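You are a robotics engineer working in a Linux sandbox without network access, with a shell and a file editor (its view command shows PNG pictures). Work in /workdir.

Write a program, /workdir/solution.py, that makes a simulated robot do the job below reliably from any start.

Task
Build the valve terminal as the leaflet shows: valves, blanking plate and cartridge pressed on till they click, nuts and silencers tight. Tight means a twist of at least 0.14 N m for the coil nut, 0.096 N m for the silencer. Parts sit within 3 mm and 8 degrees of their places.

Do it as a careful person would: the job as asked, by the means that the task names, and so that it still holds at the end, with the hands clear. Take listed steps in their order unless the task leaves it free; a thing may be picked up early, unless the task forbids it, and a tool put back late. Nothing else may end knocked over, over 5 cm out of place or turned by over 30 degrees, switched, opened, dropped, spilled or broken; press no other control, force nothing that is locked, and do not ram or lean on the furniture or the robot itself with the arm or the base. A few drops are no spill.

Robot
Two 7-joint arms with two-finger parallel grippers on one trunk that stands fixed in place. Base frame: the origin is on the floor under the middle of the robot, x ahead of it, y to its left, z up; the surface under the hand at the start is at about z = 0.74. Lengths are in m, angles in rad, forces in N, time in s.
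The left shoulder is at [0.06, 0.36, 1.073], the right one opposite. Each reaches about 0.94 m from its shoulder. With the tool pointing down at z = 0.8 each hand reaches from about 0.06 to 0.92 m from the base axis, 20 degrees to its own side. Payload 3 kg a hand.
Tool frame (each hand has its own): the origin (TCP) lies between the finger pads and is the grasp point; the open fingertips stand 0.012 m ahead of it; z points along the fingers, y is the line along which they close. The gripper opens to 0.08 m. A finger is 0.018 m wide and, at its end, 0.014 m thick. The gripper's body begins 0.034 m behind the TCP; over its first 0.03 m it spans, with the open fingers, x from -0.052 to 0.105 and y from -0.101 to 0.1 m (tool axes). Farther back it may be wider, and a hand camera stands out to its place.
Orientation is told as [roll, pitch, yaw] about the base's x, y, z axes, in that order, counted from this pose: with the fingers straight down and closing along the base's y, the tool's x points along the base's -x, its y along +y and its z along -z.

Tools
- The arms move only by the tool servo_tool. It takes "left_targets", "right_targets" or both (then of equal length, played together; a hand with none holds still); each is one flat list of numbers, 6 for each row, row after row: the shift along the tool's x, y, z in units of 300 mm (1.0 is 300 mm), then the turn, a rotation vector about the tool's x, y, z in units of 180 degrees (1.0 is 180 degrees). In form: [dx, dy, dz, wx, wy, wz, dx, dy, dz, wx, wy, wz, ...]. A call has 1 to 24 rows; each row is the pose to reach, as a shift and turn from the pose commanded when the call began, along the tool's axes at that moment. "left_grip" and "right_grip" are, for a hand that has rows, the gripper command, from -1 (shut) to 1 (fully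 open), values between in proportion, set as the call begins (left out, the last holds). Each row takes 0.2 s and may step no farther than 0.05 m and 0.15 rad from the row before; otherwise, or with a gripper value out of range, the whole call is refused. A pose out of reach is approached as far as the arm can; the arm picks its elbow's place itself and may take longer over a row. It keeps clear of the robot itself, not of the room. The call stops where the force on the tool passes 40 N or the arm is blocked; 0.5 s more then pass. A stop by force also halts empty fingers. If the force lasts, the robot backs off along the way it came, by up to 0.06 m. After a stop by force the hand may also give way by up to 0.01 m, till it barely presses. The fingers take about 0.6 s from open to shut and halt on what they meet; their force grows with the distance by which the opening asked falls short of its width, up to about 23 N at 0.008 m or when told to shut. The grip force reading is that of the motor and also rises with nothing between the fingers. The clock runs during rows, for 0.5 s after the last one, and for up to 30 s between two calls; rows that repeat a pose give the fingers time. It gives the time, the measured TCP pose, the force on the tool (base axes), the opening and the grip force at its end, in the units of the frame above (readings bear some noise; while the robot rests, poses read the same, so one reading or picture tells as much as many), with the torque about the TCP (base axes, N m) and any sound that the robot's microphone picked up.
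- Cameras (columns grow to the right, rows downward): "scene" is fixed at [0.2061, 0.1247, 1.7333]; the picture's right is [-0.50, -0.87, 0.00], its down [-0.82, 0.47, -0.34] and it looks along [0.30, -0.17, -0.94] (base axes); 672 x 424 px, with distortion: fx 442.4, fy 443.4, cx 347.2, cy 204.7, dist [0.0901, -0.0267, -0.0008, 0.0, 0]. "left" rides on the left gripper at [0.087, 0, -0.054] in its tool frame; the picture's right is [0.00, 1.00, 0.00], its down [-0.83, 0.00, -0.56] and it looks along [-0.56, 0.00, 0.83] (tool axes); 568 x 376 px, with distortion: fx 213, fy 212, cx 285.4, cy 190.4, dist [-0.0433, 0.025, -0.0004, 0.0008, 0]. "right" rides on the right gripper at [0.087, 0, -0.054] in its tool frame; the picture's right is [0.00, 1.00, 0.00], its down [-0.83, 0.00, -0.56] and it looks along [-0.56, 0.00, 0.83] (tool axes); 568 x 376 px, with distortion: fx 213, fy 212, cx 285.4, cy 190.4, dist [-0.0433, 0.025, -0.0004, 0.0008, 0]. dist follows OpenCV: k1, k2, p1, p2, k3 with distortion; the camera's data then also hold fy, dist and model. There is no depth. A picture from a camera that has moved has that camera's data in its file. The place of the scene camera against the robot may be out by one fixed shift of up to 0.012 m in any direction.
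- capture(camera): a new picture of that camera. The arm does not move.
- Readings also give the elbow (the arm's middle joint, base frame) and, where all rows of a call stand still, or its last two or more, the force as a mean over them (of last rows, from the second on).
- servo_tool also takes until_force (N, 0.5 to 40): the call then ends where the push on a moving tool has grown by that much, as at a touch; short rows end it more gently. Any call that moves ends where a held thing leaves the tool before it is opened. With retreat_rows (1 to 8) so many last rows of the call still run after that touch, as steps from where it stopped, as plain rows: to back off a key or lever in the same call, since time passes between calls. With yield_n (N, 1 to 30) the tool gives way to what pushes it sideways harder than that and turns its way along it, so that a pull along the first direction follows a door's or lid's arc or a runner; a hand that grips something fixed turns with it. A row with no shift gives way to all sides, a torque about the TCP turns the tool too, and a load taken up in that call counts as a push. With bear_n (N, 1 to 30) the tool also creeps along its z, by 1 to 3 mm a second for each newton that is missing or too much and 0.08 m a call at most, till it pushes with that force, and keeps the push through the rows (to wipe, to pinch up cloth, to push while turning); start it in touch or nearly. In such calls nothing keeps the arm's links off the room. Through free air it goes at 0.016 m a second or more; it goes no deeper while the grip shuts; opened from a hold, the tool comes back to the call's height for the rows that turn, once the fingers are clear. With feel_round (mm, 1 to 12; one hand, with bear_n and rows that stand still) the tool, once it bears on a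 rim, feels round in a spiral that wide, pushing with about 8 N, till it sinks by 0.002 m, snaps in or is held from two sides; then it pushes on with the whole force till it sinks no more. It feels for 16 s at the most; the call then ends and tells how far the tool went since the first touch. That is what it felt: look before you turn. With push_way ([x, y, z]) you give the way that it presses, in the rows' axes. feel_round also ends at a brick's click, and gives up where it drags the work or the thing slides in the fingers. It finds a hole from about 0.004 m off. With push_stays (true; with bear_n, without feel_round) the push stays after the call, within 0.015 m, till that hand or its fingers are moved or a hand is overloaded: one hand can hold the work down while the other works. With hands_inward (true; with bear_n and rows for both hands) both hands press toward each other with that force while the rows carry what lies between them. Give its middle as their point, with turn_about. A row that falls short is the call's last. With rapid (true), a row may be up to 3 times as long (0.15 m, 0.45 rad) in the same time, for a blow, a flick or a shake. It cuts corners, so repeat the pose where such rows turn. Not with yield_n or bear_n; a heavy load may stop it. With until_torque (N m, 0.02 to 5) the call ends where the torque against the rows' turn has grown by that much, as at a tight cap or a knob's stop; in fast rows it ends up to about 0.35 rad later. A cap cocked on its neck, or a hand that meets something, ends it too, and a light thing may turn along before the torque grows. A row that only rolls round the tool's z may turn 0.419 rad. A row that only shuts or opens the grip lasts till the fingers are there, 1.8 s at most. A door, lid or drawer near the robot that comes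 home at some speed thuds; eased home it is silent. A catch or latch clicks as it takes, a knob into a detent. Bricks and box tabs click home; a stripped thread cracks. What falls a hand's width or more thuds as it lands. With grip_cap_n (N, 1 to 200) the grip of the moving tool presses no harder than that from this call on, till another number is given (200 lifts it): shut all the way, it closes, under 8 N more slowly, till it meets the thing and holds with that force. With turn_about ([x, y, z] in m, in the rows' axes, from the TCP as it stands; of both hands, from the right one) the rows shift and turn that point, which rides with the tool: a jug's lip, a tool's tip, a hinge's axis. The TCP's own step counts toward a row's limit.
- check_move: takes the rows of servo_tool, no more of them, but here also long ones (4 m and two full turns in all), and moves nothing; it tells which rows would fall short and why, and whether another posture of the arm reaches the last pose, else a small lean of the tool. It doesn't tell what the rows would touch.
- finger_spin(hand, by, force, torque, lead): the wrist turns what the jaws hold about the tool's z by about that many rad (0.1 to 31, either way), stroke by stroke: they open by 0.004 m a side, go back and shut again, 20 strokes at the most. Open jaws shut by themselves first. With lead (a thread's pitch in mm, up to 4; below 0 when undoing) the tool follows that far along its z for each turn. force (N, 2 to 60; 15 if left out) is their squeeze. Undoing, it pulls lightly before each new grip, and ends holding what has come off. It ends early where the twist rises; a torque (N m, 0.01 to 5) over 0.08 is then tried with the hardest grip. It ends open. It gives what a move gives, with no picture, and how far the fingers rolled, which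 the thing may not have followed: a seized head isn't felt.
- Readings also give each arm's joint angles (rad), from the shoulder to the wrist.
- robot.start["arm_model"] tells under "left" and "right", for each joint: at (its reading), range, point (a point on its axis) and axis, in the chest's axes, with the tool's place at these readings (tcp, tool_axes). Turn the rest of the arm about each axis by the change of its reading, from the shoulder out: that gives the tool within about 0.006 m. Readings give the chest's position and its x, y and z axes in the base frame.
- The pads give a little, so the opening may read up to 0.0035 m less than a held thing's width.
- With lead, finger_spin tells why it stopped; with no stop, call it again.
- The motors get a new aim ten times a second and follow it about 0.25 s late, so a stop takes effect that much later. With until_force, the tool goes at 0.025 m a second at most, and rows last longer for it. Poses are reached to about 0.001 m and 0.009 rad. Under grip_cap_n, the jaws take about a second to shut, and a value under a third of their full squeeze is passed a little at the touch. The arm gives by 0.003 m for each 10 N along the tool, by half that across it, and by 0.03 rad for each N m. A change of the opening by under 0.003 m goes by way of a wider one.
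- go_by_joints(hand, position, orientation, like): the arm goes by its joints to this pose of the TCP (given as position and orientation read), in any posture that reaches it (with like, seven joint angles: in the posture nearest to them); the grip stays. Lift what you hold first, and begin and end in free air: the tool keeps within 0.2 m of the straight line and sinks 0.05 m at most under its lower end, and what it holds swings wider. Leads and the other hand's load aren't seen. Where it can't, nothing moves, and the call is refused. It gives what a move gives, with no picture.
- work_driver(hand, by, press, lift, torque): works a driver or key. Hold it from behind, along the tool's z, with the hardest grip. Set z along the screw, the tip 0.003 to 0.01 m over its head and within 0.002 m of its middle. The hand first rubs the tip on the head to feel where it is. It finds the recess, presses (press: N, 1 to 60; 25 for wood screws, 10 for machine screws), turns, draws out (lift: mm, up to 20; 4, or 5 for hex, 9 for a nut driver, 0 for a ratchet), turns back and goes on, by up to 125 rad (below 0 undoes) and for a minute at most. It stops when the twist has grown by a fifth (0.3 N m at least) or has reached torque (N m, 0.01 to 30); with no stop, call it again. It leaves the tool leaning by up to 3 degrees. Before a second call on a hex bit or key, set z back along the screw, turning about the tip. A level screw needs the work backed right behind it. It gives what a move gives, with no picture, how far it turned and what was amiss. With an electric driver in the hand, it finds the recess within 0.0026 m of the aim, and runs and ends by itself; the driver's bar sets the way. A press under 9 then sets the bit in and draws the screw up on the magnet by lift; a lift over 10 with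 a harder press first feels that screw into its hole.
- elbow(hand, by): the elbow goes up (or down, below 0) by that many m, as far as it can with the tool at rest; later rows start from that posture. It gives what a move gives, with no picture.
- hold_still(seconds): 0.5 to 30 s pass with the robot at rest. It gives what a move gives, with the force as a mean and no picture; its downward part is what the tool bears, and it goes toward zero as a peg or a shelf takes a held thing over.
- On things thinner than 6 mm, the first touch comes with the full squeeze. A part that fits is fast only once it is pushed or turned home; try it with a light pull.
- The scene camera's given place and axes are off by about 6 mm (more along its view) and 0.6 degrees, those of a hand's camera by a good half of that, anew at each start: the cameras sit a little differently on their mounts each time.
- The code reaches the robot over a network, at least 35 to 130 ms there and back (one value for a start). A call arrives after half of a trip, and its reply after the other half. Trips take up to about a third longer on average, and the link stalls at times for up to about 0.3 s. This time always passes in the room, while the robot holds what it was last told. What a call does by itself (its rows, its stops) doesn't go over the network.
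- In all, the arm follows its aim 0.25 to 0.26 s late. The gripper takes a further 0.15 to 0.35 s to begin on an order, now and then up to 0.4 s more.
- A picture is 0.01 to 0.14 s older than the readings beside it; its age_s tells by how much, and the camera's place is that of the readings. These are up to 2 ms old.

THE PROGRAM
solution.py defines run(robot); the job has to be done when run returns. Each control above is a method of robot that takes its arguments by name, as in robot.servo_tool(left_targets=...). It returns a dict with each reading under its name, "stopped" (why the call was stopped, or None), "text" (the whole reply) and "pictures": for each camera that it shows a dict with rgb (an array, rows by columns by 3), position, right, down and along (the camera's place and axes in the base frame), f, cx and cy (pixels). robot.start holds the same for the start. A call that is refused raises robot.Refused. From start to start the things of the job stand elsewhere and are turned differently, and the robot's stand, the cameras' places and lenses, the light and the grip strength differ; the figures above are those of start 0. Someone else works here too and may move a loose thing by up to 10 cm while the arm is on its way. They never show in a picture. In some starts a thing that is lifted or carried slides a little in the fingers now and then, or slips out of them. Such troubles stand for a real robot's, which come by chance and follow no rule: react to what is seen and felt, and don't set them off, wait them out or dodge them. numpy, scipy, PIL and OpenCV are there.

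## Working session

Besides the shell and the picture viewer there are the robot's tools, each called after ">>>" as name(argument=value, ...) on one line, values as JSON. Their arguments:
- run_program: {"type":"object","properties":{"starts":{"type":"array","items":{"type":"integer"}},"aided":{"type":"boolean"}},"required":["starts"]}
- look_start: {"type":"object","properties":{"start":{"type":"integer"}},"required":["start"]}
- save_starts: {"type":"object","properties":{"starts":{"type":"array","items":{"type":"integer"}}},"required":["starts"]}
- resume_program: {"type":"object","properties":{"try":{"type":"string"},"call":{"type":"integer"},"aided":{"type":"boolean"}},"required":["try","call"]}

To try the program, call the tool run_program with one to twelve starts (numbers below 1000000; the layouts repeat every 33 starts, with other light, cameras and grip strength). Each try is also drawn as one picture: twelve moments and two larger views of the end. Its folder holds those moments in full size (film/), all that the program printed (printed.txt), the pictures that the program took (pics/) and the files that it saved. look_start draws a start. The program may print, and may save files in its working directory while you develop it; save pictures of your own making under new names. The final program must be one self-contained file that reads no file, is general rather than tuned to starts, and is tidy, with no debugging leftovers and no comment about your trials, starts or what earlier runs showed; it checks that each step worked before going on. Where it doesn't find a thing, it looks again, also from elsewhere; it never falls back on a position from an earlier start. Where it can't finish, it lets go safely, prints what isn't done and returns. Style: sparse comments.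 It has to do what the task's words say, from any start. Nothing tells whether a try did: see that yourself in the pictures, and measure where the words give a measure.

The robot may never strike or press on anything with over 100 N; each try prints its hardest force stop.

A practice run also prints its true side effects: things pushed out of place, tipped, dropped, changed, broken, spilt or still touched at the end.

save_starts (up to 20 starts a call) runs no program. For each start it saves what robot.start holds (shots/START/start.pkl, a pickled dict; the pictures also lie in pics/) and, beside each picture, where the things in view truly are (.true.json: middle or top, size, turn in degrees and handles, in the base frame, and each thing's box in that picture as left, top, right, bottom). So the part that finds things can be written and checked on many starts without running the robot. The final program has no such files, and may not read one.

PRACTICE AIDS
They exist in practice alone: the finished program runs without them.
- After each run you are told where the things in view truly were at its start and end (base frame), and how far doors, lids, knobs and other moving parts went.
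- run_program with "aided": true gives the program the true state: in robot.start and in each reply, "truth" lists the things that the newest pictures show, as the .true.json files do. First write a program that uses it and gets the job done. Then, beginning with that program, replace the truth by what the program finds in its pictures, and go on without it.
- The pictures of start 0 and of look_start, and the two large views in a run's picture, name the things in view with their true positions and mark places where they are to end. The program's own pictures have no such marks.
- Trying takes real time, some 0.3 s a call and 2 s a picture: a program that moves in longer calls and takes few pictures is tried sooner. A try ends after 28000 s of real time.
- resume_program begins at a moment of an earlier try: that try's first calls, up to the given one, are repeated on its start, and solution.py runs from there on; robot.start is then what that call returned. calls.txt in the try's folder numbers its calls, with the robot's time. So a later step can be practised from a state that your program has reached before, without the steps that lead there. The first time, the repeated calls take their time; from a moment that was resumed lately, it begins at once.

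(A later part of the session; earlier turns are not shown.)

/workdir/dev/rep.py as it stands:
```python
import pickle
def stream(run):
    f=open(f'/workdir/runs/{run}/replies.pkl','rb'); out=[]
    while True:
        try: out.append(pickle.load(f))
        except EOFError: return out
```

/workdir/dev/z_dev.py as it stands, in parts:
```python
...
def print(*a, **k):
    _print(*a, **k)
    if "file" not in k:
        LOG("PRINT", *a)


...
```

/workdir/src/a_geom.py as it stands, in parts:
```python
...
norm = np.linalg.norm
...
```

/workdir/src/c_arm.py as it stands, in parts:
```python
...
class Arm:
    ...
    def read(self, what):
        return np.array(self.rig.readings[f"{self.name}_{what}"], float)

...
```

```bash
cd /workdir; for s in 1 3 14 23 25 4; do echo == $s; grep -E "roll 0.[12][1-9]|screwed" runs/015_start$s/log.txt | sed -e 's/the amount asked; th/T/' | awk '{ $1=""; print}' | sed -E 's/\[[^]]*\] ([0-9.]+) \[[^]]*\]/w \1/' | cut -c1-70 | head -18; done
```

```text
== 1
 498.6 screwed 6.03
 511.0 roll 0.21 0.44 T w 20.90 [-0.02 0. 0.04] 3
 516.9 roll 0.21 0.13 T w 20.70 [0.03 0. 0. ] 3
 659.7 screwed 6.02
 667.1 roll 0.21 0.30 T w 21.10 [ 0.03 -0.03 -0.01] 3
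 672.9 roll 0.21 0.29 T w 20.90 [-0.02 0.01 0.01] 3
 834.4 screwed 6.02
 843.2 roll 0.21 0.60 T w 20.70 [-0.02 0.01 -0.02] 3
 848.6 roll 0.21 0.16 T w 21.10 [0.02 0.02 0.01] 3
 1030.8 screwed 2.97
 1039.5 roll 0.14 0.11 T w 17.50 [-0.02 -0.01 -0.09] 5
 1046.4 roll 0.14 0.21 T w 17.70 [ 0.04 -0.03 0. ] 5
 1154.2 screwed 2.99
 1163.1 roll 0.14 0.12 T w 17.60 [ 0.01 0.03 -0.08] 5
 1167.6 roll 0.14 0.17 T w 17.40 [-0.02 -0.03 -0.09] 5
== 3
 408.7 screwed 6.01
 419.3 roll 0.21 0.47 T w 21.20 [-0.01 0.01 -0.11] 4
 426.2 roll 0.21 0.16 T w 20.90 [ 0. -0.02 -0.07] 4
 559.6 screwed 6.01
 572.8 roll 0.21 0.52 T w 20.90 [0.04 0.02 0.07] 3
 580.7 roll 0.21 0.07 T w 20.80 [ 0.02 -0.01 0.01] 3
 698.3 screwed 6.01
 710.1 roll 0.21 0.26 T w 21.00 [-0.02 0.02 0. ] 3
 715.2 roll 0.21 0.27 T w 21.10 [-0.04 -0.02 0.01] 3
 923.5 screwed 3.01
 934.4 roll 0.14 0.11 T w 17.80 [ 0.01 -0.03 -0.06] 5
 939.9 roll 0.14 0.13 T w 17.40 [ 0.07 0. -0.05] 5
 1168.3 screwed 2.97
 1178.3 roll 0.14 0.26 T w 17.50 [-0.02 0.02 -0.05] 5
 1183.1 roll 0.14 0.12 T w 17.60 [-0.02 0.06 -0.05] 5
== 14
 454.6 screwed 6.01
 468.3 roll 0.21 1.10 w 21.20 [0.01 0.03 0.03] 3
 476.6 roll 0.21 0.05 T w 21.20 [0.04 0.02 0.02] 3
 484.5 roll 0.21 0.08 T w 21.10 [ 0. -0.03 0.03] 3
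 598.6 screwed 6.02
 610.4 roll 0.21 0.35 T w 21.00 [-0.01 -0.02 -0.02] 3
 625.5 roll 0.21 1.10 w 21.20 [0.05 0.02 0.13] 3
 633.9 roll 0.21 0.38 T w 21.20 [-0.02 -0.01 -0.04] 3
 761.2 screwed 6.01
 777.0 roll 0.21 0.94 T w 21.20 [-0.02 -0.02 0.01] 3
 785.7 roll 0.21 0.16 T w 21.00 [-0.02 0.02 0.01] 3
 975.3 screwed 3.01
 985.9 roll 0.14 0.14 T w 17.90 [0. 0.02 0. ] 5
 990.6 roll 0.14 0.22 T w 17.10 [ 0. 0.02 -0.1 ] 5
 1102.1 screwed 2.97
 1111.6 roll 0.14 0.43 T w 17.40 [-0.01 -0.01 -0.11] 5
 1121.4 roll 0.14 0.42 T w 17.40 [ 0.03 0.04 -0.01] 5
== 23
 469.2 screwed 6.01
 481.1 roll 0.21 0.35 T w 21.10 [ 0.05 0. -0.16] 4
 485.2 roll 0.21 0.05 T w 20.90 [ 0.01 0.04 -0.11] 4
 608.2 screwed 6.02
 618.6 roll 0.21 0.25 T w 21.10 [-0.02 -0.01 0.01] 3
 624.1 roll 0.21 0.26 T w 20.80 [-0.01 -0.03 -0.16] 4
 783.4 screwed 6.01
 792.3 roll 0.21 0.52 T w 21.10 [ 0.01 0.01 -0.1 ] 4
 796.6 roll 0.21 0.06 T w 21.10 [-0.03 -0.02 -0.08] 4
 973.2 screwed 2.97
 985.3 roll 0.14 0.13 T w 17.30 [-0.02 0. -0.12] 5
 989.5 roll 0.14 0.11 T w 17.30 [ 0. -0.01 -0.06] 5
 1131.7 screwed 2.99
 1144.2 roll 0.14 0.08 T w 17.50 [ 0.03 0.03 -0.11] 5
 1154.2 roll 0.14 0.34 T w 17.50 [ 0.03 0.01 -0.02] 5
== 25
 398.9 screwed 6.02
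 406.3 roll 0.21 0.33 T w 20.90 [ 0.03 0.05 -0.02] 3
 414.3 roll 0.21 0.32 T w 20.80 [ 0. 0.01 -0.08] 4
 544.6 screwed 6.01
 556.9 roll 0.21 0.53 T w 21.10 [ 0.04 -0.03 -0.02] 3
 565.2 roll 0.21 0.07 T w 21.10 [ 0.01 -0.02 0.02] 3
 706.2 screwed 6.01
 711.8 roll 0.21 0.13 T w 21.00 [ 0.04 -0.03 0.01] 3
 716.4 roll 0.21 0.12 T w 20.90 [0.02 0.03 0.06] 3
 757.0 screwed 5.74
 766.0 roll 0.21 0.08 T w 21.00 [ 0.02 0.04 -0.1 ] 4
 772.2 roll 0.21 0.09 T w 21.00 [-0.05 0.01 -0.1 ] 4
 808.9 screwed 5.74
 817.9 roll 0.21 0.12 T w 21.10 [-0.05 -0.05 -0.14] 4
 822.1 roll 0.21 0.11 T w 20.90 [-0.05 -0.01 -0.07] 4
 864.0 screwed 5.74
 872.1 roll 0.21 0.05 T w 21.10 [ 0.01 -0.03 -0.12] 4
 879.9 roll 0.21 0.05 T w 21.00 [-0.05 -0.03 -0.08] 4
== 4
 411.8 screwed 6.01
 420.8 roll 0.21 0.22 T w 21.20 [ 0.03 0.02 -0.08] 4
 428.8 roll 0.21 0.03 T w 20.90 [ 0.01 0.01 -0.09] 4
 436.7 roll 0.21 0.03 T w 20.40 [ 0.02 -0.02 -0.1 ] 4
 562.5 screwed 6.01
 570.0 roll 0.21 0.31 T w 21.10 [-0.01 0.02 -0.01] 3
 574.3 roll 0.21 0.05 T w 20.60 [-0.02 0. 0.01] 3
 708.5 screwed 6.01
 715.0 roll 0.21 0.20 T w 21.20 [-0.02 -0.04 0.03] 3
 720.1 roll 0.21 0.07 T w 20.90 [ 0.03 0.03 -0.01] 3
 913.5 screwed 2.97
 923.6 roll 0.14 0.13 T w 17.20 [ 0.08 0.02 -0.1 ] 5
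 927.9 roll 0.14 0.11 T w 17.10 [ 0.03 -0.01 -0.13] 5
 951.4 screwed 2.74
 960.4 roll 0.14 0.10 T w 17.40 [-0.03 -0.03 -0.13] 5
 964.7 roll 0.14 0.11 T w 17.40 [ 0.01 -0.01 -0.12] 5
 1093.8 screwed 2.98
 1101.6 roll 0.14 0.09 T w 17.30 [ 0.07 0.02 -0.07] 5
```

```bash
cd /workdir; grep -n -E "screwed|roll 0.21" runs/015_start23/log.txt | cut -c1-60 | head -4; python3 -c "
exec(open('dev/rep.py').read())
s=stream('015_start23')
for i in range(236,252):
    n,k,r=s[i]
    t=[x for x in (r.get('truth') or []) if x['name']=='coil nut']
    print(i,n,{a:b for a,b in k.items() if 'targets' not in a}, list(r['pictures']), len(r.get('truth') or []), [(x['centre'],x['yaw']) for x in t][:3])
"
```

```text
93: 231  469.2 screwed 6.01
95: 238  481.1 roll 0.21 0.35 the amount asked; th [ 27.32  
96: 241  485.2 roll 0.21 0.05 the amount asked; th [ 28.22  
118: 301  608.2 screwed 6.02
236 servo_tool {'until_force': 6} [] 16 [([0.736, 0.206, 0.754], 124.0), ([0.669, 0.035, 0.848], 24.0), ([0.615, -0.247, 0.754], 42.0)]
237 servo_tool {'until_force': 6} [] 16 [([0.736, 0.206, 0.754], 124.0), ([0.669, 0.035, 0.848], 24.0), ([0.615, -0.247, 0.754], 42.0)]
238 servo_tool {'until_torque': 0.21000000000000002, 'right_grip': -1.0} [] 16 [([0.736, 0.206, 0.754], 124.0), ([0.669, 0.035, 0.848], 9.0), ([0.615, -0.247, 0.754], 42.0)]
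239 servo_tool {'right_grip': -0.245} [] 16 [([0.736, 0.206, 0.754], 124.0), ([0.669, 0.035, 0.848], 9.0), ([0.615, -0.247, 0.754], 42.0)]
240 servo_tool {'rapid': True} [] 16 [([0.736, 0.206, 0.754], 124.0), ([0.669, 0.035, 0.848], 9.0), ([0.615, -0.247, 0.754], 42.0)]
241 servo_tool {'until_torque': 0.21000000000000002, 'right_grip': -1.0} [] 16 [([0.736, 0.206, 0.754], 124.0), ([0.669, 0.035, 0.848], 8.0), ([0.615, -0.247, 0.754], 42.0)]
242 servo_tool {'right_grip': -0.245} [] 16 [([0.736, 0.206, 0.754], 124.0), ([0.669, 0.035, 0.848], 8.0), ([0.615, -0.247, 0.754], 42.0)]
243 servo_tool {'rapid': True} [] 16 [([0.736, 0.206, 0.754], 124.0), ([0.669, 0.035, 0.848], 8.0), ([0.615, -0.247, 0.754], 42.0)]
244 servo_tool {'rapid': True, 'right_grip': -1.0} [] 16 [([0.736, 0.206, 0.754], 124.0), ([0.669, 0.035, 0.848], 8.0), ([0.615, -0.247, 0.754], 42.0)]
245 servo_tool {'until_force': 4} [] 16 [([0.736, 0.206, 0.754], 124.0), ([0.669, 0.035, 0.848], 8.0), ([0.615, -0.247, 0.754], 42.0)]
246 servo_tool {} [] 16 [([0.736, 0.206, 0.754], 124.0), ([0.669, 0.035, 0.848], 8.0), ([0.615, -0.247, 0.754], 42.0)]
247 servo_tool {} [] 16 [([0.736, 0.206, 0.754], 124.0), ([0.669, 0.035, 0.848], 8.0), ([0.615, -0.247, 0.754], 42.0)]
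248 servo_tool {} [] 16 [([0.736, 0.206, 0.754], 124.0), ([0.669, 0.035, 0.848], 8.0), ([0.615, -0.247, 0.754], 42.0)]
249 servo_tool {} [] 16 [([0.736, 0.206, 0.754], 124.0), ([0.669, 0.035, 0.848], 8.0), ([0.615, -0.247, 0.754], 42.0)]
250 servo_tool {} [] 16 [([0.736, 0.206, 0.754], 124.0), ([0.669, 0.035, 0.848], 8.0), ([0.615, -0.247, 0.754], 42.0)]
251 servo_tool {} [] 16 [([0.736, 0.206, 0.754], 124.0), ([0.669, 0.035, 0.848], 8.0), ([0.615, -0.247, 0.754], 42.0)]
```

```bash
cd /workdir; cat > dev/t_twist.py <<'E'
import sys, numpy as np
exec(open('dev/rep.py').read())
for run in sys.argv[1:]:
    s=stream(run); print('==',run); prev=None; line=''; key=None
    for i in range(2,len(s)):
        n,k,r=s[i]
        if isinstance(r,str) or not r.get('truth'): continue
        if 'until_torque' in k:
            h='left' if 'left_targets' in k else 'right'
            p=np.array(r[h+'_position'])
            def part(r):
                c=[x for x in r['truth'] if x['name'] in('coil nut','silencer')]
                return min(c,key=lambda x:np.linalg.norm(np.array(x['centre'])-p),default=None)
            a,b=part(s[i-1][2]),part(r)
            if not a or not b: continue
            nk=(b['name'],round(b['centre'][1]*40))
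            if nk!=key:
                if line: print(key[0],line)
                line=''; key=nk
            d=-((b['yaw']-a['yaw']+60)%360-60) if False else (a['yaw']-b['yaw']+30)%360-30
            if r['stopped'] or k['until_torque']>0.1: line+=' %.2f%s:%+.0f(%+.2f)'%(k['until_torque'],'T' if r['stopped'] else '',d,r[h+'_ft_torque'][2])
    if line: print(key[0],line)
E
python3 dev/t_twist.py 015_start23 015_start25 015_start6 015_start14 015_start4 015_start8 015_start7 | cut -c1-700
```

```text
== 015_start23
coil nut  0.10T:+156(-0.01) 0.21T:+15(-0.16) 0.21T:+1(-0.11)
coil nut  0.10T:+169(-0.07) 0.21T:+4(+0.01) 0.21T:+0(-0.16)
coil nut  0.10T:+156(+0.09) 0.21T:+16(-0.10) 0.21T:+1(-0.08)
silencer  0.10T:+44(-0.12) 0.14T:+7(-0.12) 0.14T:+7(-0.06)
silencer  0.10T:+27(+0.05) 0.14T:+2(-0.11) 0.14T:+1(-0.02)
== 015_start25
coil nut  0.10T:+165(+0.03) 0.21T:+8(-0.02) 0.21T:+0(-0.08)
coil nut  0.10T:+158(+0.02) 0.21T:+13(-0.02) 0.21T:+0(+0.02)
coil nut  0.10T:+92(+0.03) 0.21T:+7(+0.01) 0.21T:+1(+0.06) 0.10T:-3(+0.02) 0.10T:-1(-0.02) 0.10T:+2(+0.06) 0.21T:+1(-0.10) 0.21T:+0(-0.10) 0.10T:-2(+0.02) 0.10T:-1(-0.02) 0.10T:+4(+0.16) 0.21T:+0(-0.14) 0.21T:+0(-0.07) 0.10T:-2(+0.04) 0.10T:-1(-0.02) 0.10T:-1(+0.09) 0.21T:+0(-0.12) 0.21T:+0(-0.08)
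== 015_start6
coil nut  0.10T:+162(-0.01) 0.21T:+10(+0.02) 0.21T:+1(-0.02)
coil nut  0.10T:+153(+0.03) 0.21T:+18(+0.08) 0.21T:+0(-0.03)
coil nut  0.10T:+157(+0.00) 0.21T:+12(-0.01) 0.21T:+1(+0.03)
silencer  0.10T:+21(+0.04) 0.14T:+5(-0.07) 0.14T:+6(-0.03)
silencer  0.10T:+6(-0.02) 0.14T:+6(-0.12) 0.14T:+4(-0.13) 0.14T:+1(-0.06) 0.12T:+1(-0.09) 0.12T:-1(-0.08) 0.11T:+0(-0.20) 0.11T:+0(-0.11) 0.10T:+0(+0.09) 0.10T:-1(+0.11) 0.10T:+1(+0.08) 0.14T:+0(-0.13) 0.14T:+0(-0.11) 0.14T:+1(-0.04) 0.12T:-1(-0.06) 0.12T:+0(-0.09) 0.11T:+0(-0.13) 0.11T:+0(-0.09) 0.10T:+0(+0.09) 0.10T:+0(+0.08) 0.10T:-1(+0.01) 0.14T:+1(-0.11) 0.14T:+1(-0.02) 0.14T:+0(-0.13) 0.12T:+0(-0.10) 0.12T:+0(-0.11) 0.11T:-1(-0.11) 0.11T:+0(-0.06) 0.10T:+0(+0.10) 0.10T:+0(+0.09) 0.10T:-1(+0.12) 0.14T:+1(-0.07) 0.14T:+1(-0.13) 0.14T:+0(-0.10) 0.12T:-1(-0.07) 0.12T:+0(-0.10) 0.11T:+0(-0.05) 0.11T:+0(-0.12)
== 015_start14
coil nut  0.10T:+157(+0.00) 0.21:+14(+0.03) 0.21T:-1(+0.02) 0.21T:+1(+0.03)
coil nut  0.10T:+161(-0.01) 0.21T:+11(-0.02) 0.21:+1(+0.13) 0.21T:+1(-0.04)
coil nut  0.10T:+152(-0.02) 0.21T:+18(+0.01) 0.21T:+1(+0.01)
silencer  0.10T:+18(+0.08) 0.14T:+4(+0.00) 0.14T:+3(-0.10)
silencer  0.10T:+45(+0.06) 0.14T:+6(-0.11) 0.14T:+1(-0.01)
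== 015_start4
coil nut  0.10T:+159(+0.04) 0.21T:+12(-0.08) 0.21T:+2(-0.09) 0.21T:+0(-0.10)
coil nut  0.10T:+158(-0.02) 0.21T:+13(-0.01) 0.21T:+1(+0.01)
coil nut  0.10T:+166(-0.01) 0.21T:+11(+0.03) 0.21T:+0(-0.01)
silencer  0.10T:+46(+0.05) 0.14T:+8(-0.10) 0.14T:+6(-0.13) 0.10T:+0(+0.02) 0.10T:-2(+0.03) 0.10T:-1(-0.09) 0.14T:+3(-0.13) 0.14T:+0(-0.12)
silencer  0.10T:+45(+0.01) 0.14T:+5(-0.07) 0.14T:+4(-0.10) 0.10T:+4(-0.02) 0.10T:-7(+0.01) 0.10T:-4(+0.05) 0.14T:+4(-0.04) 0.14T:+2(-0.13) 0.14T:+1(-0.01) 0.12T:+0(-0.08) 0.12T:-1(-0.16) 0.11T:+1(-0.09) 0.11T:+0(-0.09) 0.10T:-4(-0.05) 0.10T:-3(+0.04) 0.10T:+0(+0.01) 0.14T:+4(-0.07) 0.14T:+2(-0.17) 0.14T:+1(-0.15) 0.12T:+0(-0.11) 0.12T:+1(-0.08) 0.11T:+0(-0.13) 0.11T:+0(-0.19) 0.10T:-2(-0.03) 0.10T:-7(-0.01) 0.10T:-1(-0.04) 0.14T:+5(-0.15) 0.14T:+4(-0.09)
== 015_start8
coil nut  0.10T:+104(+0.04) 0.21T:+10(+0.00) 0.21T:+3(-0.01)
coil nut  0.10T:+57(-0.02) 0.21T:+1(+0.01) 0.21T:+0(-0.01)
coil nut  0.10T:-4(-0.01) 0.21T:+4(+0.02) 0.21T:+0(+0.00)
silencer  0.10T:+41(+0.02) 0.14T:+12(-0.05) 0.14T:+3(-0.08) 0.10T:+0(-0.11) 0.10T:+1(-0.04) 0.10T:-1(-0.07) 0.14T:-1(-0.12) 0.14T:-1(-0.05)
silencer  0.10T:+96(+0.01) 0.14T:+0(-0.11) 0.14T:+1(-0.08) 0.14T:-1(-0.21) 0.12T:+1(-0.11) 0.12T:-1(-0.12) 0.11T:+0(-0.10) 0.11T:+1(-0.09) 0.10T:+2(+0.01) 0.10T:+0(+0.04) 0.10T:+0(+0.05) 0.14T:-1(-0.11) 0.14T:+0(-0.11) 0.14T:+0(-0.17) 0.12T:-1(-0.08) 0.12T:+0(-0.16) 0.11T:+1(-0.08) 0.11T:+1(-0.10) 0.10T:+1(+0.09) 0.10T:-13(+0.15) 0.10T:-2(+0.14) 0.14T:+6(-0.05) 0.14T:+3(-0.08) 0.14T:+2(-0.10) 0.12T:+1(-0.10) 0.12T:+1(-0.11) 0.11T:+0(-0.11) 0.11T:+1(-0.07) 0.10T:-10(+0.14) 0.10T:-6(+0.09) 0.10T:+2(+0.00) 0.14T:+6(-0.10) 0.14T:+5(-0.08)
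== 015_start7
coil nut  0.10T:+221(-0.09) 0.21T:+9(+0.10) 0.21T:+0(+0.01)
coil nut  0.10T:+192(+0.01) 0.21T:+12(-0.01) 0.21T:+0(+0.00) 0.21T:+1(+0.00)
coil nut  0.10T:+166(+0.03) 0.21T:+7(+0.05) 0.21T:+2(-0.01)
silencer  0.10T:+0(-0.01) 0.10T:+13(+0.04) 0.14T:+7(-0.13) 0.14T:+2(-0.14) 0.10T:+2(-0.04) 0.10T:-1(-0.12) 0.10T:+2(+0.02) 0.14T:-2(-0.16) 0.14T:+0(-0.07) 0.14T:+0(-0.08) 0.10T:+2(-0.03) 0.10T:-1(-0.06) 0.10T:+0(-0.05) 0.14T:-1(-0.08) 0.14T:+2(-0.11) 0.10T:-1(-0.04) 0.10T:-1(+0.05) 0.10T:+1(-0.06) 0.14T:+0(-0.10) 0.14T:-1(-0.09) 0.14T:+0(-0.10)
```

```bash
cd /workdir; grep -v -E "press|heard" runs/015_start18/log.txt | sed -e 's/\[[^]]*\] true-believed/tb/' | cut -c1-175 | sed -n '14,110p'
```

```text
  65  127.2 hover [0. 0. 0.] [ 0.06  0.22 10.5 ]
  66  128.5 touch [0.29 0.22 1.52] [-0.4 -1.   0.7]
  71  134.3 plan blanking plate 3.23 0 right 3.65 [-218.93   82.99   -0.2 ] 0.00 7.50 [-135.   50.    0.]
  76  144.8 PRINT Mishap: something is in the way to the blanking plate.
  82  158.2 plan blanking plate 3.53 0 left 2.36 [-219.15   82.96   -0.2 ] 0.00 15.00 [-135.   50.    0.]
  87  178.3 grip 43.40 43.50 30.70 [-0.09  0.01 -0.06]
  89  182.0 load blanking plate 0.47 1.20 tb [-0.1  0.7 -0.1] yaw 0/0 tilt 0/0
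  90  187.0 down -0.68
  91  188.2 plan blanking plate None 0 right 3.53 [-134.92   50.11    7.94] 0.00 7.50 [ 22. -75.  38.]
  97  205.8 grip 43.40 43.90 31.00 [-0.24 -0.11  0.28]
  99  209.0 load blanking plate 0.43 1.21 tb [ 0.3 -0.3 -0.5] yaw -1/-0 tilt 0/0
 104  215.6 hover [0. 0. 0.] [ 0.35  0.24 10.61]
 105  216.8 touch [0.26 0.33 5.41] [ 1.4 -1.   0.5]
 106  216.8 load blanking plate 0.55 1.24 tb [ 0.5 -0.9 -1. ] yaw 0/-0 tilt 0/0
 113  225.9 plan coil None 0 right 1.25 [-117.93  -79.87   15.8 ] 0.00 0.00 [28. 75. 62.]
 120  235.8 grip 25.20 26.10 31.30 [ 0.14 -0.08 -0.11]
 122  240.0 PRINT Mishap: the right hand did not get through.
 125  244.4 load coil 0.43 0.34 tb [-0.1  0.3 -0.1] yaw -3/-3 tilt 0/0
 126  249.6 down 0.23
 128  251.8 plan coil None 0 right 1.26 [-123.48   73.17   15.94] 0.00 0.00 [28. 75. 62.]
 134  262.5 grip 25.20 25.80 30.60 [-0.16  0.05  0.43]
 136  265.9 PRINT Mishap: the right hand did not get through.
 139  269.9 load coil 0.31 0.28 tb [ 1.  -0.1  0.4] yaw -1/-1 tilt 0/0
 140  275.0 down -0.40
 142  277.4 plan coil None 0 right 1.26 [-124.86   70.91   15.92] 0.00 0.00 [28. 75. 62.]
 148  286.3 grip 25.20 25.70 30.60 [0.09 0.39 0.23]
 150  289.8 PRINT Mishap: the right hand did not get through.
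 153  294.8 load coil 0.33 0.09 tb [ 0.7 -0.3  0.3] yaw 0/-0 tilt 1/1
 154  299.6 down -0.30
 156  301.9 plan coil None 0 right 1.26 [-125.78   70.39   15.94] 0.00 0.00 [28. 75. 62.]
 162  310.8 grip 25.20 25.80 30.40 [-0.12  0.11  0.09]
 165  314.0 load coil 0.32 0.95 tb [ 0.7 -0.2  0.9] yaw 0/-0 tilt 0/0
 170  318.8 hover [0. 0. 0.] [-4.51 -4.   49.41]
 171  320.2 touch [-4.69 -4.31 40.71] [-0.  -0.5  1.1]
 172  320.2 load coil 0.41 1.03 tb [0.3 0.  0.3] yaw 0/-0 tilt 0/0
 177  324.9 hover [-1.  0.  0.] [-2.5  -5.98 44.53]
 178  326.0 touch [-2.49 -5.59 40.93] [-0.2 -0.3 -0. ]
 179  326.0 load coil 0.32 1.24 tb [ 1.4 -0.4 -0.9] yaw 0/-0 tilt 0/0
 184  330.8 hover [-0.31 -0.95  0.  ] [-1.77 -6.6  44.42]
 185  331.9 touch [-1.46 -6.7  41.82] [-0.2 -0.2  0.5]
 186  331.9 load coil 0.35 1.22 tb [ 1.  -0.5 -0.7] yaw -1/-1 tilt 0/0
 191  336.8 hover [ 0.81 -0.59  0.  ] [-1.67 -6.92 44.77]
 192  337.9 touch [-1.66 -6.13 41.97] [-0.2  0.8  0.9]
 193  337.9 load coil 0.34 1.23 tb [ 0.2  0.  -0.8] yaw -1/-1 tilt 0/0
 198  342.6 hover [0.81 0.59 0.  ] [-1.53 -6.27 44.6 ]
 199  343.7 touch [-1.73 -6.48 41.7 ] [-0.   0.3  1.2]
 200  343.7 load coil 0.34 1.20 tb [ 0.3 -0.7 -0.7] yaw -1/-1 tilt 0/0
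 205  348.4 hover [-0.31  0.95  0.  ] [-1.53 -6.23 44.55]
 206  349.6 touch [-1.92 -6.24 41.85] [ 0.3 -0.4 -0.7]
 207  349.6 load coil 0.38 1.19 tb [ 0.5 -0.7 -0.7] yaw -1/-1 tilt 0/0
 212  354.2 hover [-2.  0.  0.] [-2.2  -5.52 44.58]
 213  355.3 touch [-2.22 -5.62 41.58] [1.1 0.4 0.2]
 214  355.3 load coil 0.40 1.18 tb [ 0.6 -0.5 -0.6] yaw 0/-0 tilt 0/0
 219  360.4 hover [-1.25 -1.56  0.  ] [-4.28 -3.1  43.9 ]
 220  361.5 touch [-3.87 -2.8  41.6 ] [ 0.2 -0.4  0.5]
 221  361.5 load coil 0.41 1.24 tb [-0.4 -0.2 -0.4] yaw 0/0 tilt 0/0
 226  366.3 hover [ 0.45 -1.95  0.  ] [-1.91 -5.39 44.87]
 227  367.4 touch [-1.4  -5.8  41.37] [1.3 0.  0.9]
 228  367.4 load coil 0.39 1.15 tb [ 0.3 -0.4 -0.5] yaw -1/-0 tilt 0/0
 233  372.3 hover [ 1.8  -0.87  0.  ] [ 0.18 -7.01 43.63]
 234  373.4 touch [ 0.09 -7.02 41.53] [-0.3 -0.1  0.1]
 235  373.4 load coil 0.34 1.22 tb [ 0.6  0.  -0.6] yaw -1/-0 tilt 0/0
 240  378.3 hover [1.8  0.87 0.  ] [-0.02 -6.81 44.54]
 241  379.4 touch [-0.04 -6.91 41.64] [0.1 0.1 0. ]
 242  379.4 load coil 0.37 1.17 tb [ 0.5 -0.  -0.5] yaw -1/-0 tilt 0/0
 247  384.3 hover [0.45 1.95 0.  ] [ 0.94 -7.14 44.47]
 248  385.4 touch [ 0.84 -7.25 41.47] [ 0.8 -0.5  0.2]
 249  385.4 load coil 0.38 1.15 tb [-0.2 -0.7 -0.5] yaw -1/-0 tilt 0/0
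 254  390.3 hover [-1.25  1.56  0.  ] [ 0.34 -6.73 44.13]
 255  391.4 touch [ 0.54 -6.44 41.53] [ 0.6  0.3 -0.1]
 256  391.4 load coil 0.41 1.18 tb [ 0.3 -0.3 -0.6] yaw -1/-1 tilt 1/0
 256  391.4 PRINT Mishap: the coil did not go on.
 259  396.8 load coil 0.36 0.23 tb [-0.5  0.1 -0.6] yaw -1/-1 tilt 1/1
 260  401.9 down 0.19
 262  404.3 plan coil None 0 right 1.25 [-127.7    69.96   15.97] 0.00 0.00 [28. 75. 62.]
 268  413.4 grip 25.20 26.10 30.80 [ 0.01 -0.39 -0.04]
 270  416.8 PRINT Mishap: the right hand did not get through.
 273  420.6 load coil 0.27 0.32 tb [ 0.8 -0.1  0.4] yaw 0/-1 tilt 0/0
 274  425.7 down -0.58
 276  428.1 plan coil None 0 right 1.25 [-125.99   68.38   15.91] 0.00 0.00 [28. 75. 62.]
 282  438.9 grip 25.20 26.00 30.90 [0.22 0.09 0.18]
 284  442.2 PRINT Mishap: the right hand did not get through.
 287  446.5 load coil 0.43 0.35 tb [-0.1  0.1 -0.6] yaw 0/-1 tilt 0/0
 288  451.6 down 0.58
 290  454.1 plan coil None 0 right 1.26 [-124.58   69.88   15.91] 0.00 0.00 [28. 75. 62.]
 296  464.9 grip 25.20 25.90 31.00 [-0.1  -0.48  0.33]
 299  468.3 load coil 0.32 1.05 tb [ 1.6 -0.5 -0.1] yaw 0/0 tilt 1/0
 304  473.0 hover [0. 0. 0.] [-7.29 -2.54 50.72]
 305  474.4 touch [-6.87 -2.46 41.33] [0.8 0.2 1. ]
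 306  474.4 load coil 0.31 1.07 tb [ 1.2 -0.6 -0.1] yaw 0/0 tilt 0/0
 311  479.2 hover [-1.  0.  0.] [-4.64 -4.65 44.29]
 312  480.3 touch [-4.73 -4.35 41.29] [ 0.6 -0.3 -0.1]
 313  480.3 load coil 0.39 1.08 tb [ 1.2  0.3 -0. ] yaw 0/-0 tilt 0/0
 318  485.0 hover [-0.31 -0.95  0.  ] [-1.01 -6.96 44.59]
 319  486.1 touch [-2.   -7.06 40.89] [ 0.7 -0.5 -0.6]
 320  486.1 load coil 0.39 1.19 tb [1.6 0.  0.1] yaw -1/-1 tilt 0/0
 325  490.9 hover [ 0.81 -0.59  0.  ] [-0.77 -7.94 45.2 ]
```

```bash
cd /workdir; grep -n -B6 -A6 -E "STOP|get through" runs/015_start7/log.txt | cut -d' ' -f2- | sed -e 's/\[[^]]*\] true-believed/tb/' | cut -c1-220 | head -60
```

```text
315  580.9 roll 0.21 0.07 the amount asked; th [ 28.47  24.71 110.01] 21.10 [-0.3 -0.  -0.2] [-0.02  0.02  0.  ] 3
320  587.2 press [ 0.26 -0.79  6.05] [-0.5  0.1 -0.2] 3
321  588.4 heard: snap
321  588.4 press [ 0.04 -1.26  6.86] [-1.2 -0.  -1.2] 4
322  589.4 prod coil nut 1.70 0.50 0.00 4
322  589.4 plan coil nut None 0 right 0.55 [113.78 168.02   6.  ] 0.00 0.00 [ 28. -25.  94.]
325  593.7 PRINT Mishap: the right hand did not get through.
326  594.7 plan coil nut -0.05 0 right 5.35 [113.78 168.02   6.  ] 0.00 37.50 [-125.     0.     0.1]
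328  598.1 PRINT Mishap: the right hand did not get through.
329  599.1 plan coil nut -0.00 0 right 5.43 [113.78 168.02   6.  ] 0.00 22.50 [-126.4    -0.38    2.57]
335  610.0 grip 21.20 0.00 26.20 [-0.12 -0.21 -0.18]
336  611.2 PRINT Mishap: the fingers missed the coil nut.
343  624.9 plan coil nut 0.48 0 left 2.10 [114.69 168.39   7.79] 10.33 0.00 [-85.  190.    0.1]
348  637.0 grip 21.20 20.80 32.80 [-0.23 -0.09  0.64]
351  643.0 load coil nut 0.20 0.55 tb [ 0.6 -1.2 -0.8] yaw -7/-0 tilt 9/0
--
479  871.6 roll 0.10 0.81  [-33.31  62.36  67.98] 15.00 [0.7 0.5 0.3] [ 0.01  0.02 -0.03] 5
482  876.3 roll 0.10 0.81  [-33.41  62.06  67.08] 15.20 [ 1.   0.9 -0.2] [ 0.   -0.03 -0.07] 5
488  884.1 roll 0.10 0.81  [-33.31  62.16  67.28] 15.40 [ 0.1 -0.3  2.1] [-0.01  0.03 -0.08] 5
491  889.1 roll 0.10 0.81  [-32.81  61.86  67.29] 15.10 [ 0.2 -0.1  0.1] [ 0.04  0.   -0.05] 5
494  894.2 roll 0.10 0.81  [-32.81  61.96  67.09] 15.30 [-0.2 -0.1  0.2] [-0.01  0.   -0.01] 5
499  901.2 roll 0.10 0.81  [-32.51  61.86  67.09] 15.10 [-0.4  0.6 -0.2] [ 0.03  0.01 -0.03] 5
503  906.0 STOP stopped in row 1 (right hand): the force on the tool passed its limit at 40 N (the readings are from after the stop); the commanded pose is now the measured one
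503  906.0 roll 0.10 -0.00  after the stop); th [-33.21  61.86  66.89] 15.20 [ 0.1 -0.9  0.7] [-0.01 -0.04 -0.01] 5
509  913.3 roll 0.10 0.81  [-32.61  61.76  66.69] 15.20 [ 0.  -0.3 -0.2] [ 0.03 -0.06  0.02] 5
514  920.2 roll 0.10 0.80  [-33.01  62.06  66.69] 14.60 [-0.   0.7  0.8] [-0.02 -0.01  0.  ] 5
520  928.0 roll 0.10 0.81  [-33.01  61.96  66.79] 14.90 [-1.1  1.2  0.3] [ 0.04  0.02 -0.03] 5
524  933.5 roll 0.10 0.81  [-33.11  61.96  67.59] 14.70 [ 0.  -0.2 -0.5] [ 0.   -0.01  0.01] 5
527  938.5 roll 0.10 0.81  [-33.51  62.06  66.38] 15.20 [-0.3  0.4  0.2] [ 0.    0.05 -0.02] 5
```

```bash
cd /workdir; python3 -c "
import numpy as np
exec(open('dev/rep.py').read())
for run,idx in (('015_start18',[119,120,121,122,135,136,164,166,167,170,171]),('015_start7',[322,323,324,325,327,328,502,503,504])):
  s=stream(run); print(run, np.round(s[0]['arm_model']['right']['range'],2).tolist())
  for i in idx:
    n,k,r=s[i]
    print(i,n,{a:(b if 'targets' not in a else len(b)//6) for a,b in k.items()},r['time_s'],r['right_position'],r['right_orientation'],r['right_joint angles'],r['right_elbow'],'L',r['left_position'],r['left_elbow'])
    extra=[l for l in r['text'].splitlines() if not l.startswith(('time','left','right','chest'))]
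    if extra: print('     ',extra)
"
```

```text
015_start18 [[-2.86, 2.86], [-1.73, 1.73], [-2.86, 2.86], [0.1, 3.04], [-2.86, 2.86], [-0.58, 3.12], [-3.65, 2.08]]
119 servo_tool {'right_targets': 1, 'until_force': 5} 234.6 [0.5733, -0.1691, 0.776] [0.002, 0.007, 0.756] [2.55, -0.864, -2.234, 2.11, -1.079, 0.752, 0.29] [0.3243, -0.4559, 1.2398] L [0.468, 0.3908, 1.1478] [0.0041, 0.2661, 1.3787]
120 servo_tool {'right_targets': 1, 'right_grip': -1.0} 235.8 [0.5733, -0.1695, 0.776] [0.0, 0.007, 0.756] [2.55, -0.864, -2.234, 2.11, -1.079, 0.752, 0.29] [0.3243, -0.4559, 1.2398] L [0.4679, 0.3907, 1.1479] [0.0041, 0.2661, 1.3787]
121 servo_tool {'right_targets': 14, 'rapid': True} 239.2 [0.7158, -0.0197, 0.8884] [-0.007, 0.002, 3.091] [2.857, -1.55, -1.545, 1.271, -1.557, 1.593, -2.103] [0.3844, -0.3718, 1.0853] L [0.468, 0.3906, 1.1479] [0.0041, 0.2661, 1.3787]
122 servo_tool {'right_targets': 2, 'rapid': True} 240.0 [0.7163, -0.0215, 0.8881] [-0.007, 0.005, 3.091] [2.852, -1.55, -1.546, 1.278, -1.559, 1.59, -2.103] [0.387, -0.3693, 1.0812] L [0.4679, 0.3908, 1.1478] [0.0041, 0.2661, 1.3787]
135 servo_tool {'right_targets': 10, 'rapid': True} 265.1 [0.71, -0.0161, 0.8884] [-0.002, 0.0, -0.01] [2.861, -1.489, -1.613, 1.285, -1.482, 1.555, 1.011] [0.387, -0.3676, 1.0973] L [0.4681, 0.3908, 1.1478] [0.0041, 0.2661, 1.3787]
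136 servo_tool {'right_targets': 2, 'rapid': True} 265.9 [0.7102, -0.0165, 0.8888] [-0.002, 0.0, -0.01] [2.859, -1.489, -1.613, 1.285, -1.482, 1.555, 1.011] [0.3852, -0.3709, 1.0924] L [0.4679, 0.3908, 1.1478] [0.0041, 0.2661, 1.3787]
164 servo_tool {'right_targets': 2, 'rapid': True} 314.0 [0.711, -0.0168, 0.8907] [0.0, 0.002, -0.002] [2.859, -1.511, -1.585, 1.279, -1.51, 1.576, 1.0] [0.3863, -0.3683, 1.0901] L [0.4679, 0.3907, 1.1478] [0.0041, 0.2661, 1.3787]
166 servo_tool {'right_targets': 3, 'until_force': 5} 315.6 [0.7124, -0.0178, 0.8889] [0.0, 0.002, -0.002] [2.861, -1.513, -1.587, 1.276, -1.51, 1.574, 0.995] [0.3869, -0.369, 1.0917] L [0.4679, 0.3907, 1.1478] [0.0041, 0.2661, 1.3787]
167 servo_tool {'right_targets': 2, 'until_force': 6} 316.4 [0.7137, -0.0187, 0.889] [0.0, 0.002, -0.002] [2.861, -1.511, -1.587, 1.271, -1.51, 1.574, 0.991] [0.3869, -0.369, 1.0917] L [0.4679, 0.3907, 1.1479] [0.0041, 0.2661, 1.3787]
170 servo_tool {'right_targets': 2, 'until_force': 6} 318.8 [0.7145, -0.0189, 0.8879] [0.005, 0.002, -0.009] [2.859, -1.515, -1.587, 1.271, -1.51, 1.569, 0.995] [0.3846, -0.3705, 1.0918] L [0.4678, 0.3908, 1.1478] [0.0041, 0.2661, 1.3787]
171 servo_tool {'right_targets': 11, 'until_force': 4} 320.2 [0.7143, -0.0192, 0.8792] [0.005, 0.002, -0.007] [2.857, -1.524, -1.597, 1.272, -1.513, 1.557, 0.997] [0.3858, -0.369, 1.0878] L [0.4678, 0.3908, 1.1479] [0.0041, 0.2661, 1.3787]
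      ["stopped in row 4 (right hand): the force on the tool changed by as much as was asked; the commanded pose now lies on the row's line, as far along as the tool got"]
015_start7 [[-2.86, 2.86], [-1.73, 1.73], [-2.86, 2.86], [0.1, 3.04], [-2.86, 2.86], [-0.58, 3.12], [-3.65, 2.08]]
322 servo_tool {'right_targets': 2} 589.4 [0.6181, -0.0639, 0.8663] [0.0, 0.004, -2.621] [2.574, -1.222, -1.806, 1.81, -1.276, 1.269, -2.505] [0.3569, -0.4559, 1.1629] L [0.4655, 0.3892, 1.1509] [-0.002, 0.2916, 1.3854]
323 servo_tool {'right_targets': 2, 'rapid': True} 590.6 [0.617, -0.0622, 0.8754] [-0.002, 0.005, -2.621] [2.571, -1.213, -1.792, 1.813, -1.264, 1.279, -2.505] [0.3582, -0.4544, 1.1676] L [0.4656, 0.3893, 1.1508] [-0.002, 0.2916, 1.3854]
324 servo_tool {'right_targets': 16, 'rapid': True, 'right_grip': -0.245} 592.9 [0.6722, 0.0152, 0.8751] [0.0, 0.002, 1.579] [2.859, -1.524, -1.6, 1.389, -1.518, 1.552, -0.475] [0.3863, -0.3686, 1.0865] L [0.4658, 0.3891, 1.1508] [-0.0046, 0.2921, 1.3844]
325 servo_tool {'right_targets': 13, 'rapid': True} 593.7 [0.6722, 0.0151, 0.875] [0.0, -0.007, 1.566] [2.854, -1.525, -1.6, 1.395, -1.518, 1.545, -0.461] [0.3878, -0.3727, 1.0865] L [0.4655, 0.3892, 1.1509] [-0.0032, 0.2937, 1.3886]
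327 servo_tool {'right_targets': 9, 'rapid': True, 'right_grip': -0.245} 597.4 [0.6729, 0.0152, 0.8748] [0.0, 0.002, 1.565] [2.861, -1.522, -1.602, 1.386, -1.518, 1.55, -0.463] [0.3876, -0.3654, 1.0867] L [0.4655, 0.3893, 1.1508] [-0.0011, 0.2949, 1.39]
328 servo_tool {'right_targets': 13, 'rapid': True} 598.1 [0.6729, 0.0148, 0.8736] [0.0, 0.002, 1.574] [2.859, -1.56, -1.564, 1.386, -1.564, 1.58, -0.469] [0.3853, -0.3694, 1.0772] L [0.4656, 0.3892, 1.1508] [-0.0011, 0.2949, 1.39]
502 servo_tool {'right_targets': 2, 'until_force': 6} 905.0 [0.5576, -0.0279, 0.8136] [0.007, 0.002, 0.173] [0.442, 0.552, 0.143, 2.03, -0.126, 0.569, 0.497] [0.2672, -0.2476, 1.2997] L [0.4714, 0.3935, 1.1483] [0.0035, 0.4998, 1.3611]
503 servo_tool {'right_targets': 4, 'until_torque': 0.1, 'yield_n': 2, 'right_grip': -1.0} 906.0 [0.5577, -0.0281, 0.8143] [0.007, 0.002, 0.173] [0.44, 0.55, 0.145, 2.03, -0.126, 0.569, 0.496] [0.2676, -0.2476, 1.2982] L [0.4714, 0.3935, 1.1483] [0.0035, 0.4998, 1.3611]
      ['stops so far: 1, the hardest at 40 N', 'stopped in row 1 (right hand): the force on the tool passed its limit at 40 N (the readings are from after the stop); the commanded pose is now the measured one']
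504 servo_tool {'right_targets': 1, 'right_grip': -0.4} 907.2 [0.5576, -0.0281, 0.8143] [0.007, 0.002, 0.173] [0.44, 0.55, 0.145, 2.03, -0.126, 0.569, 0.496] [0.2676, -0.2476, 1.2982] L [0.4714, 0.3935, 1.1483] [0.0035, 0.4998, 1.3611]
      ['stops so far: 1, the hardest at 40 N']
```

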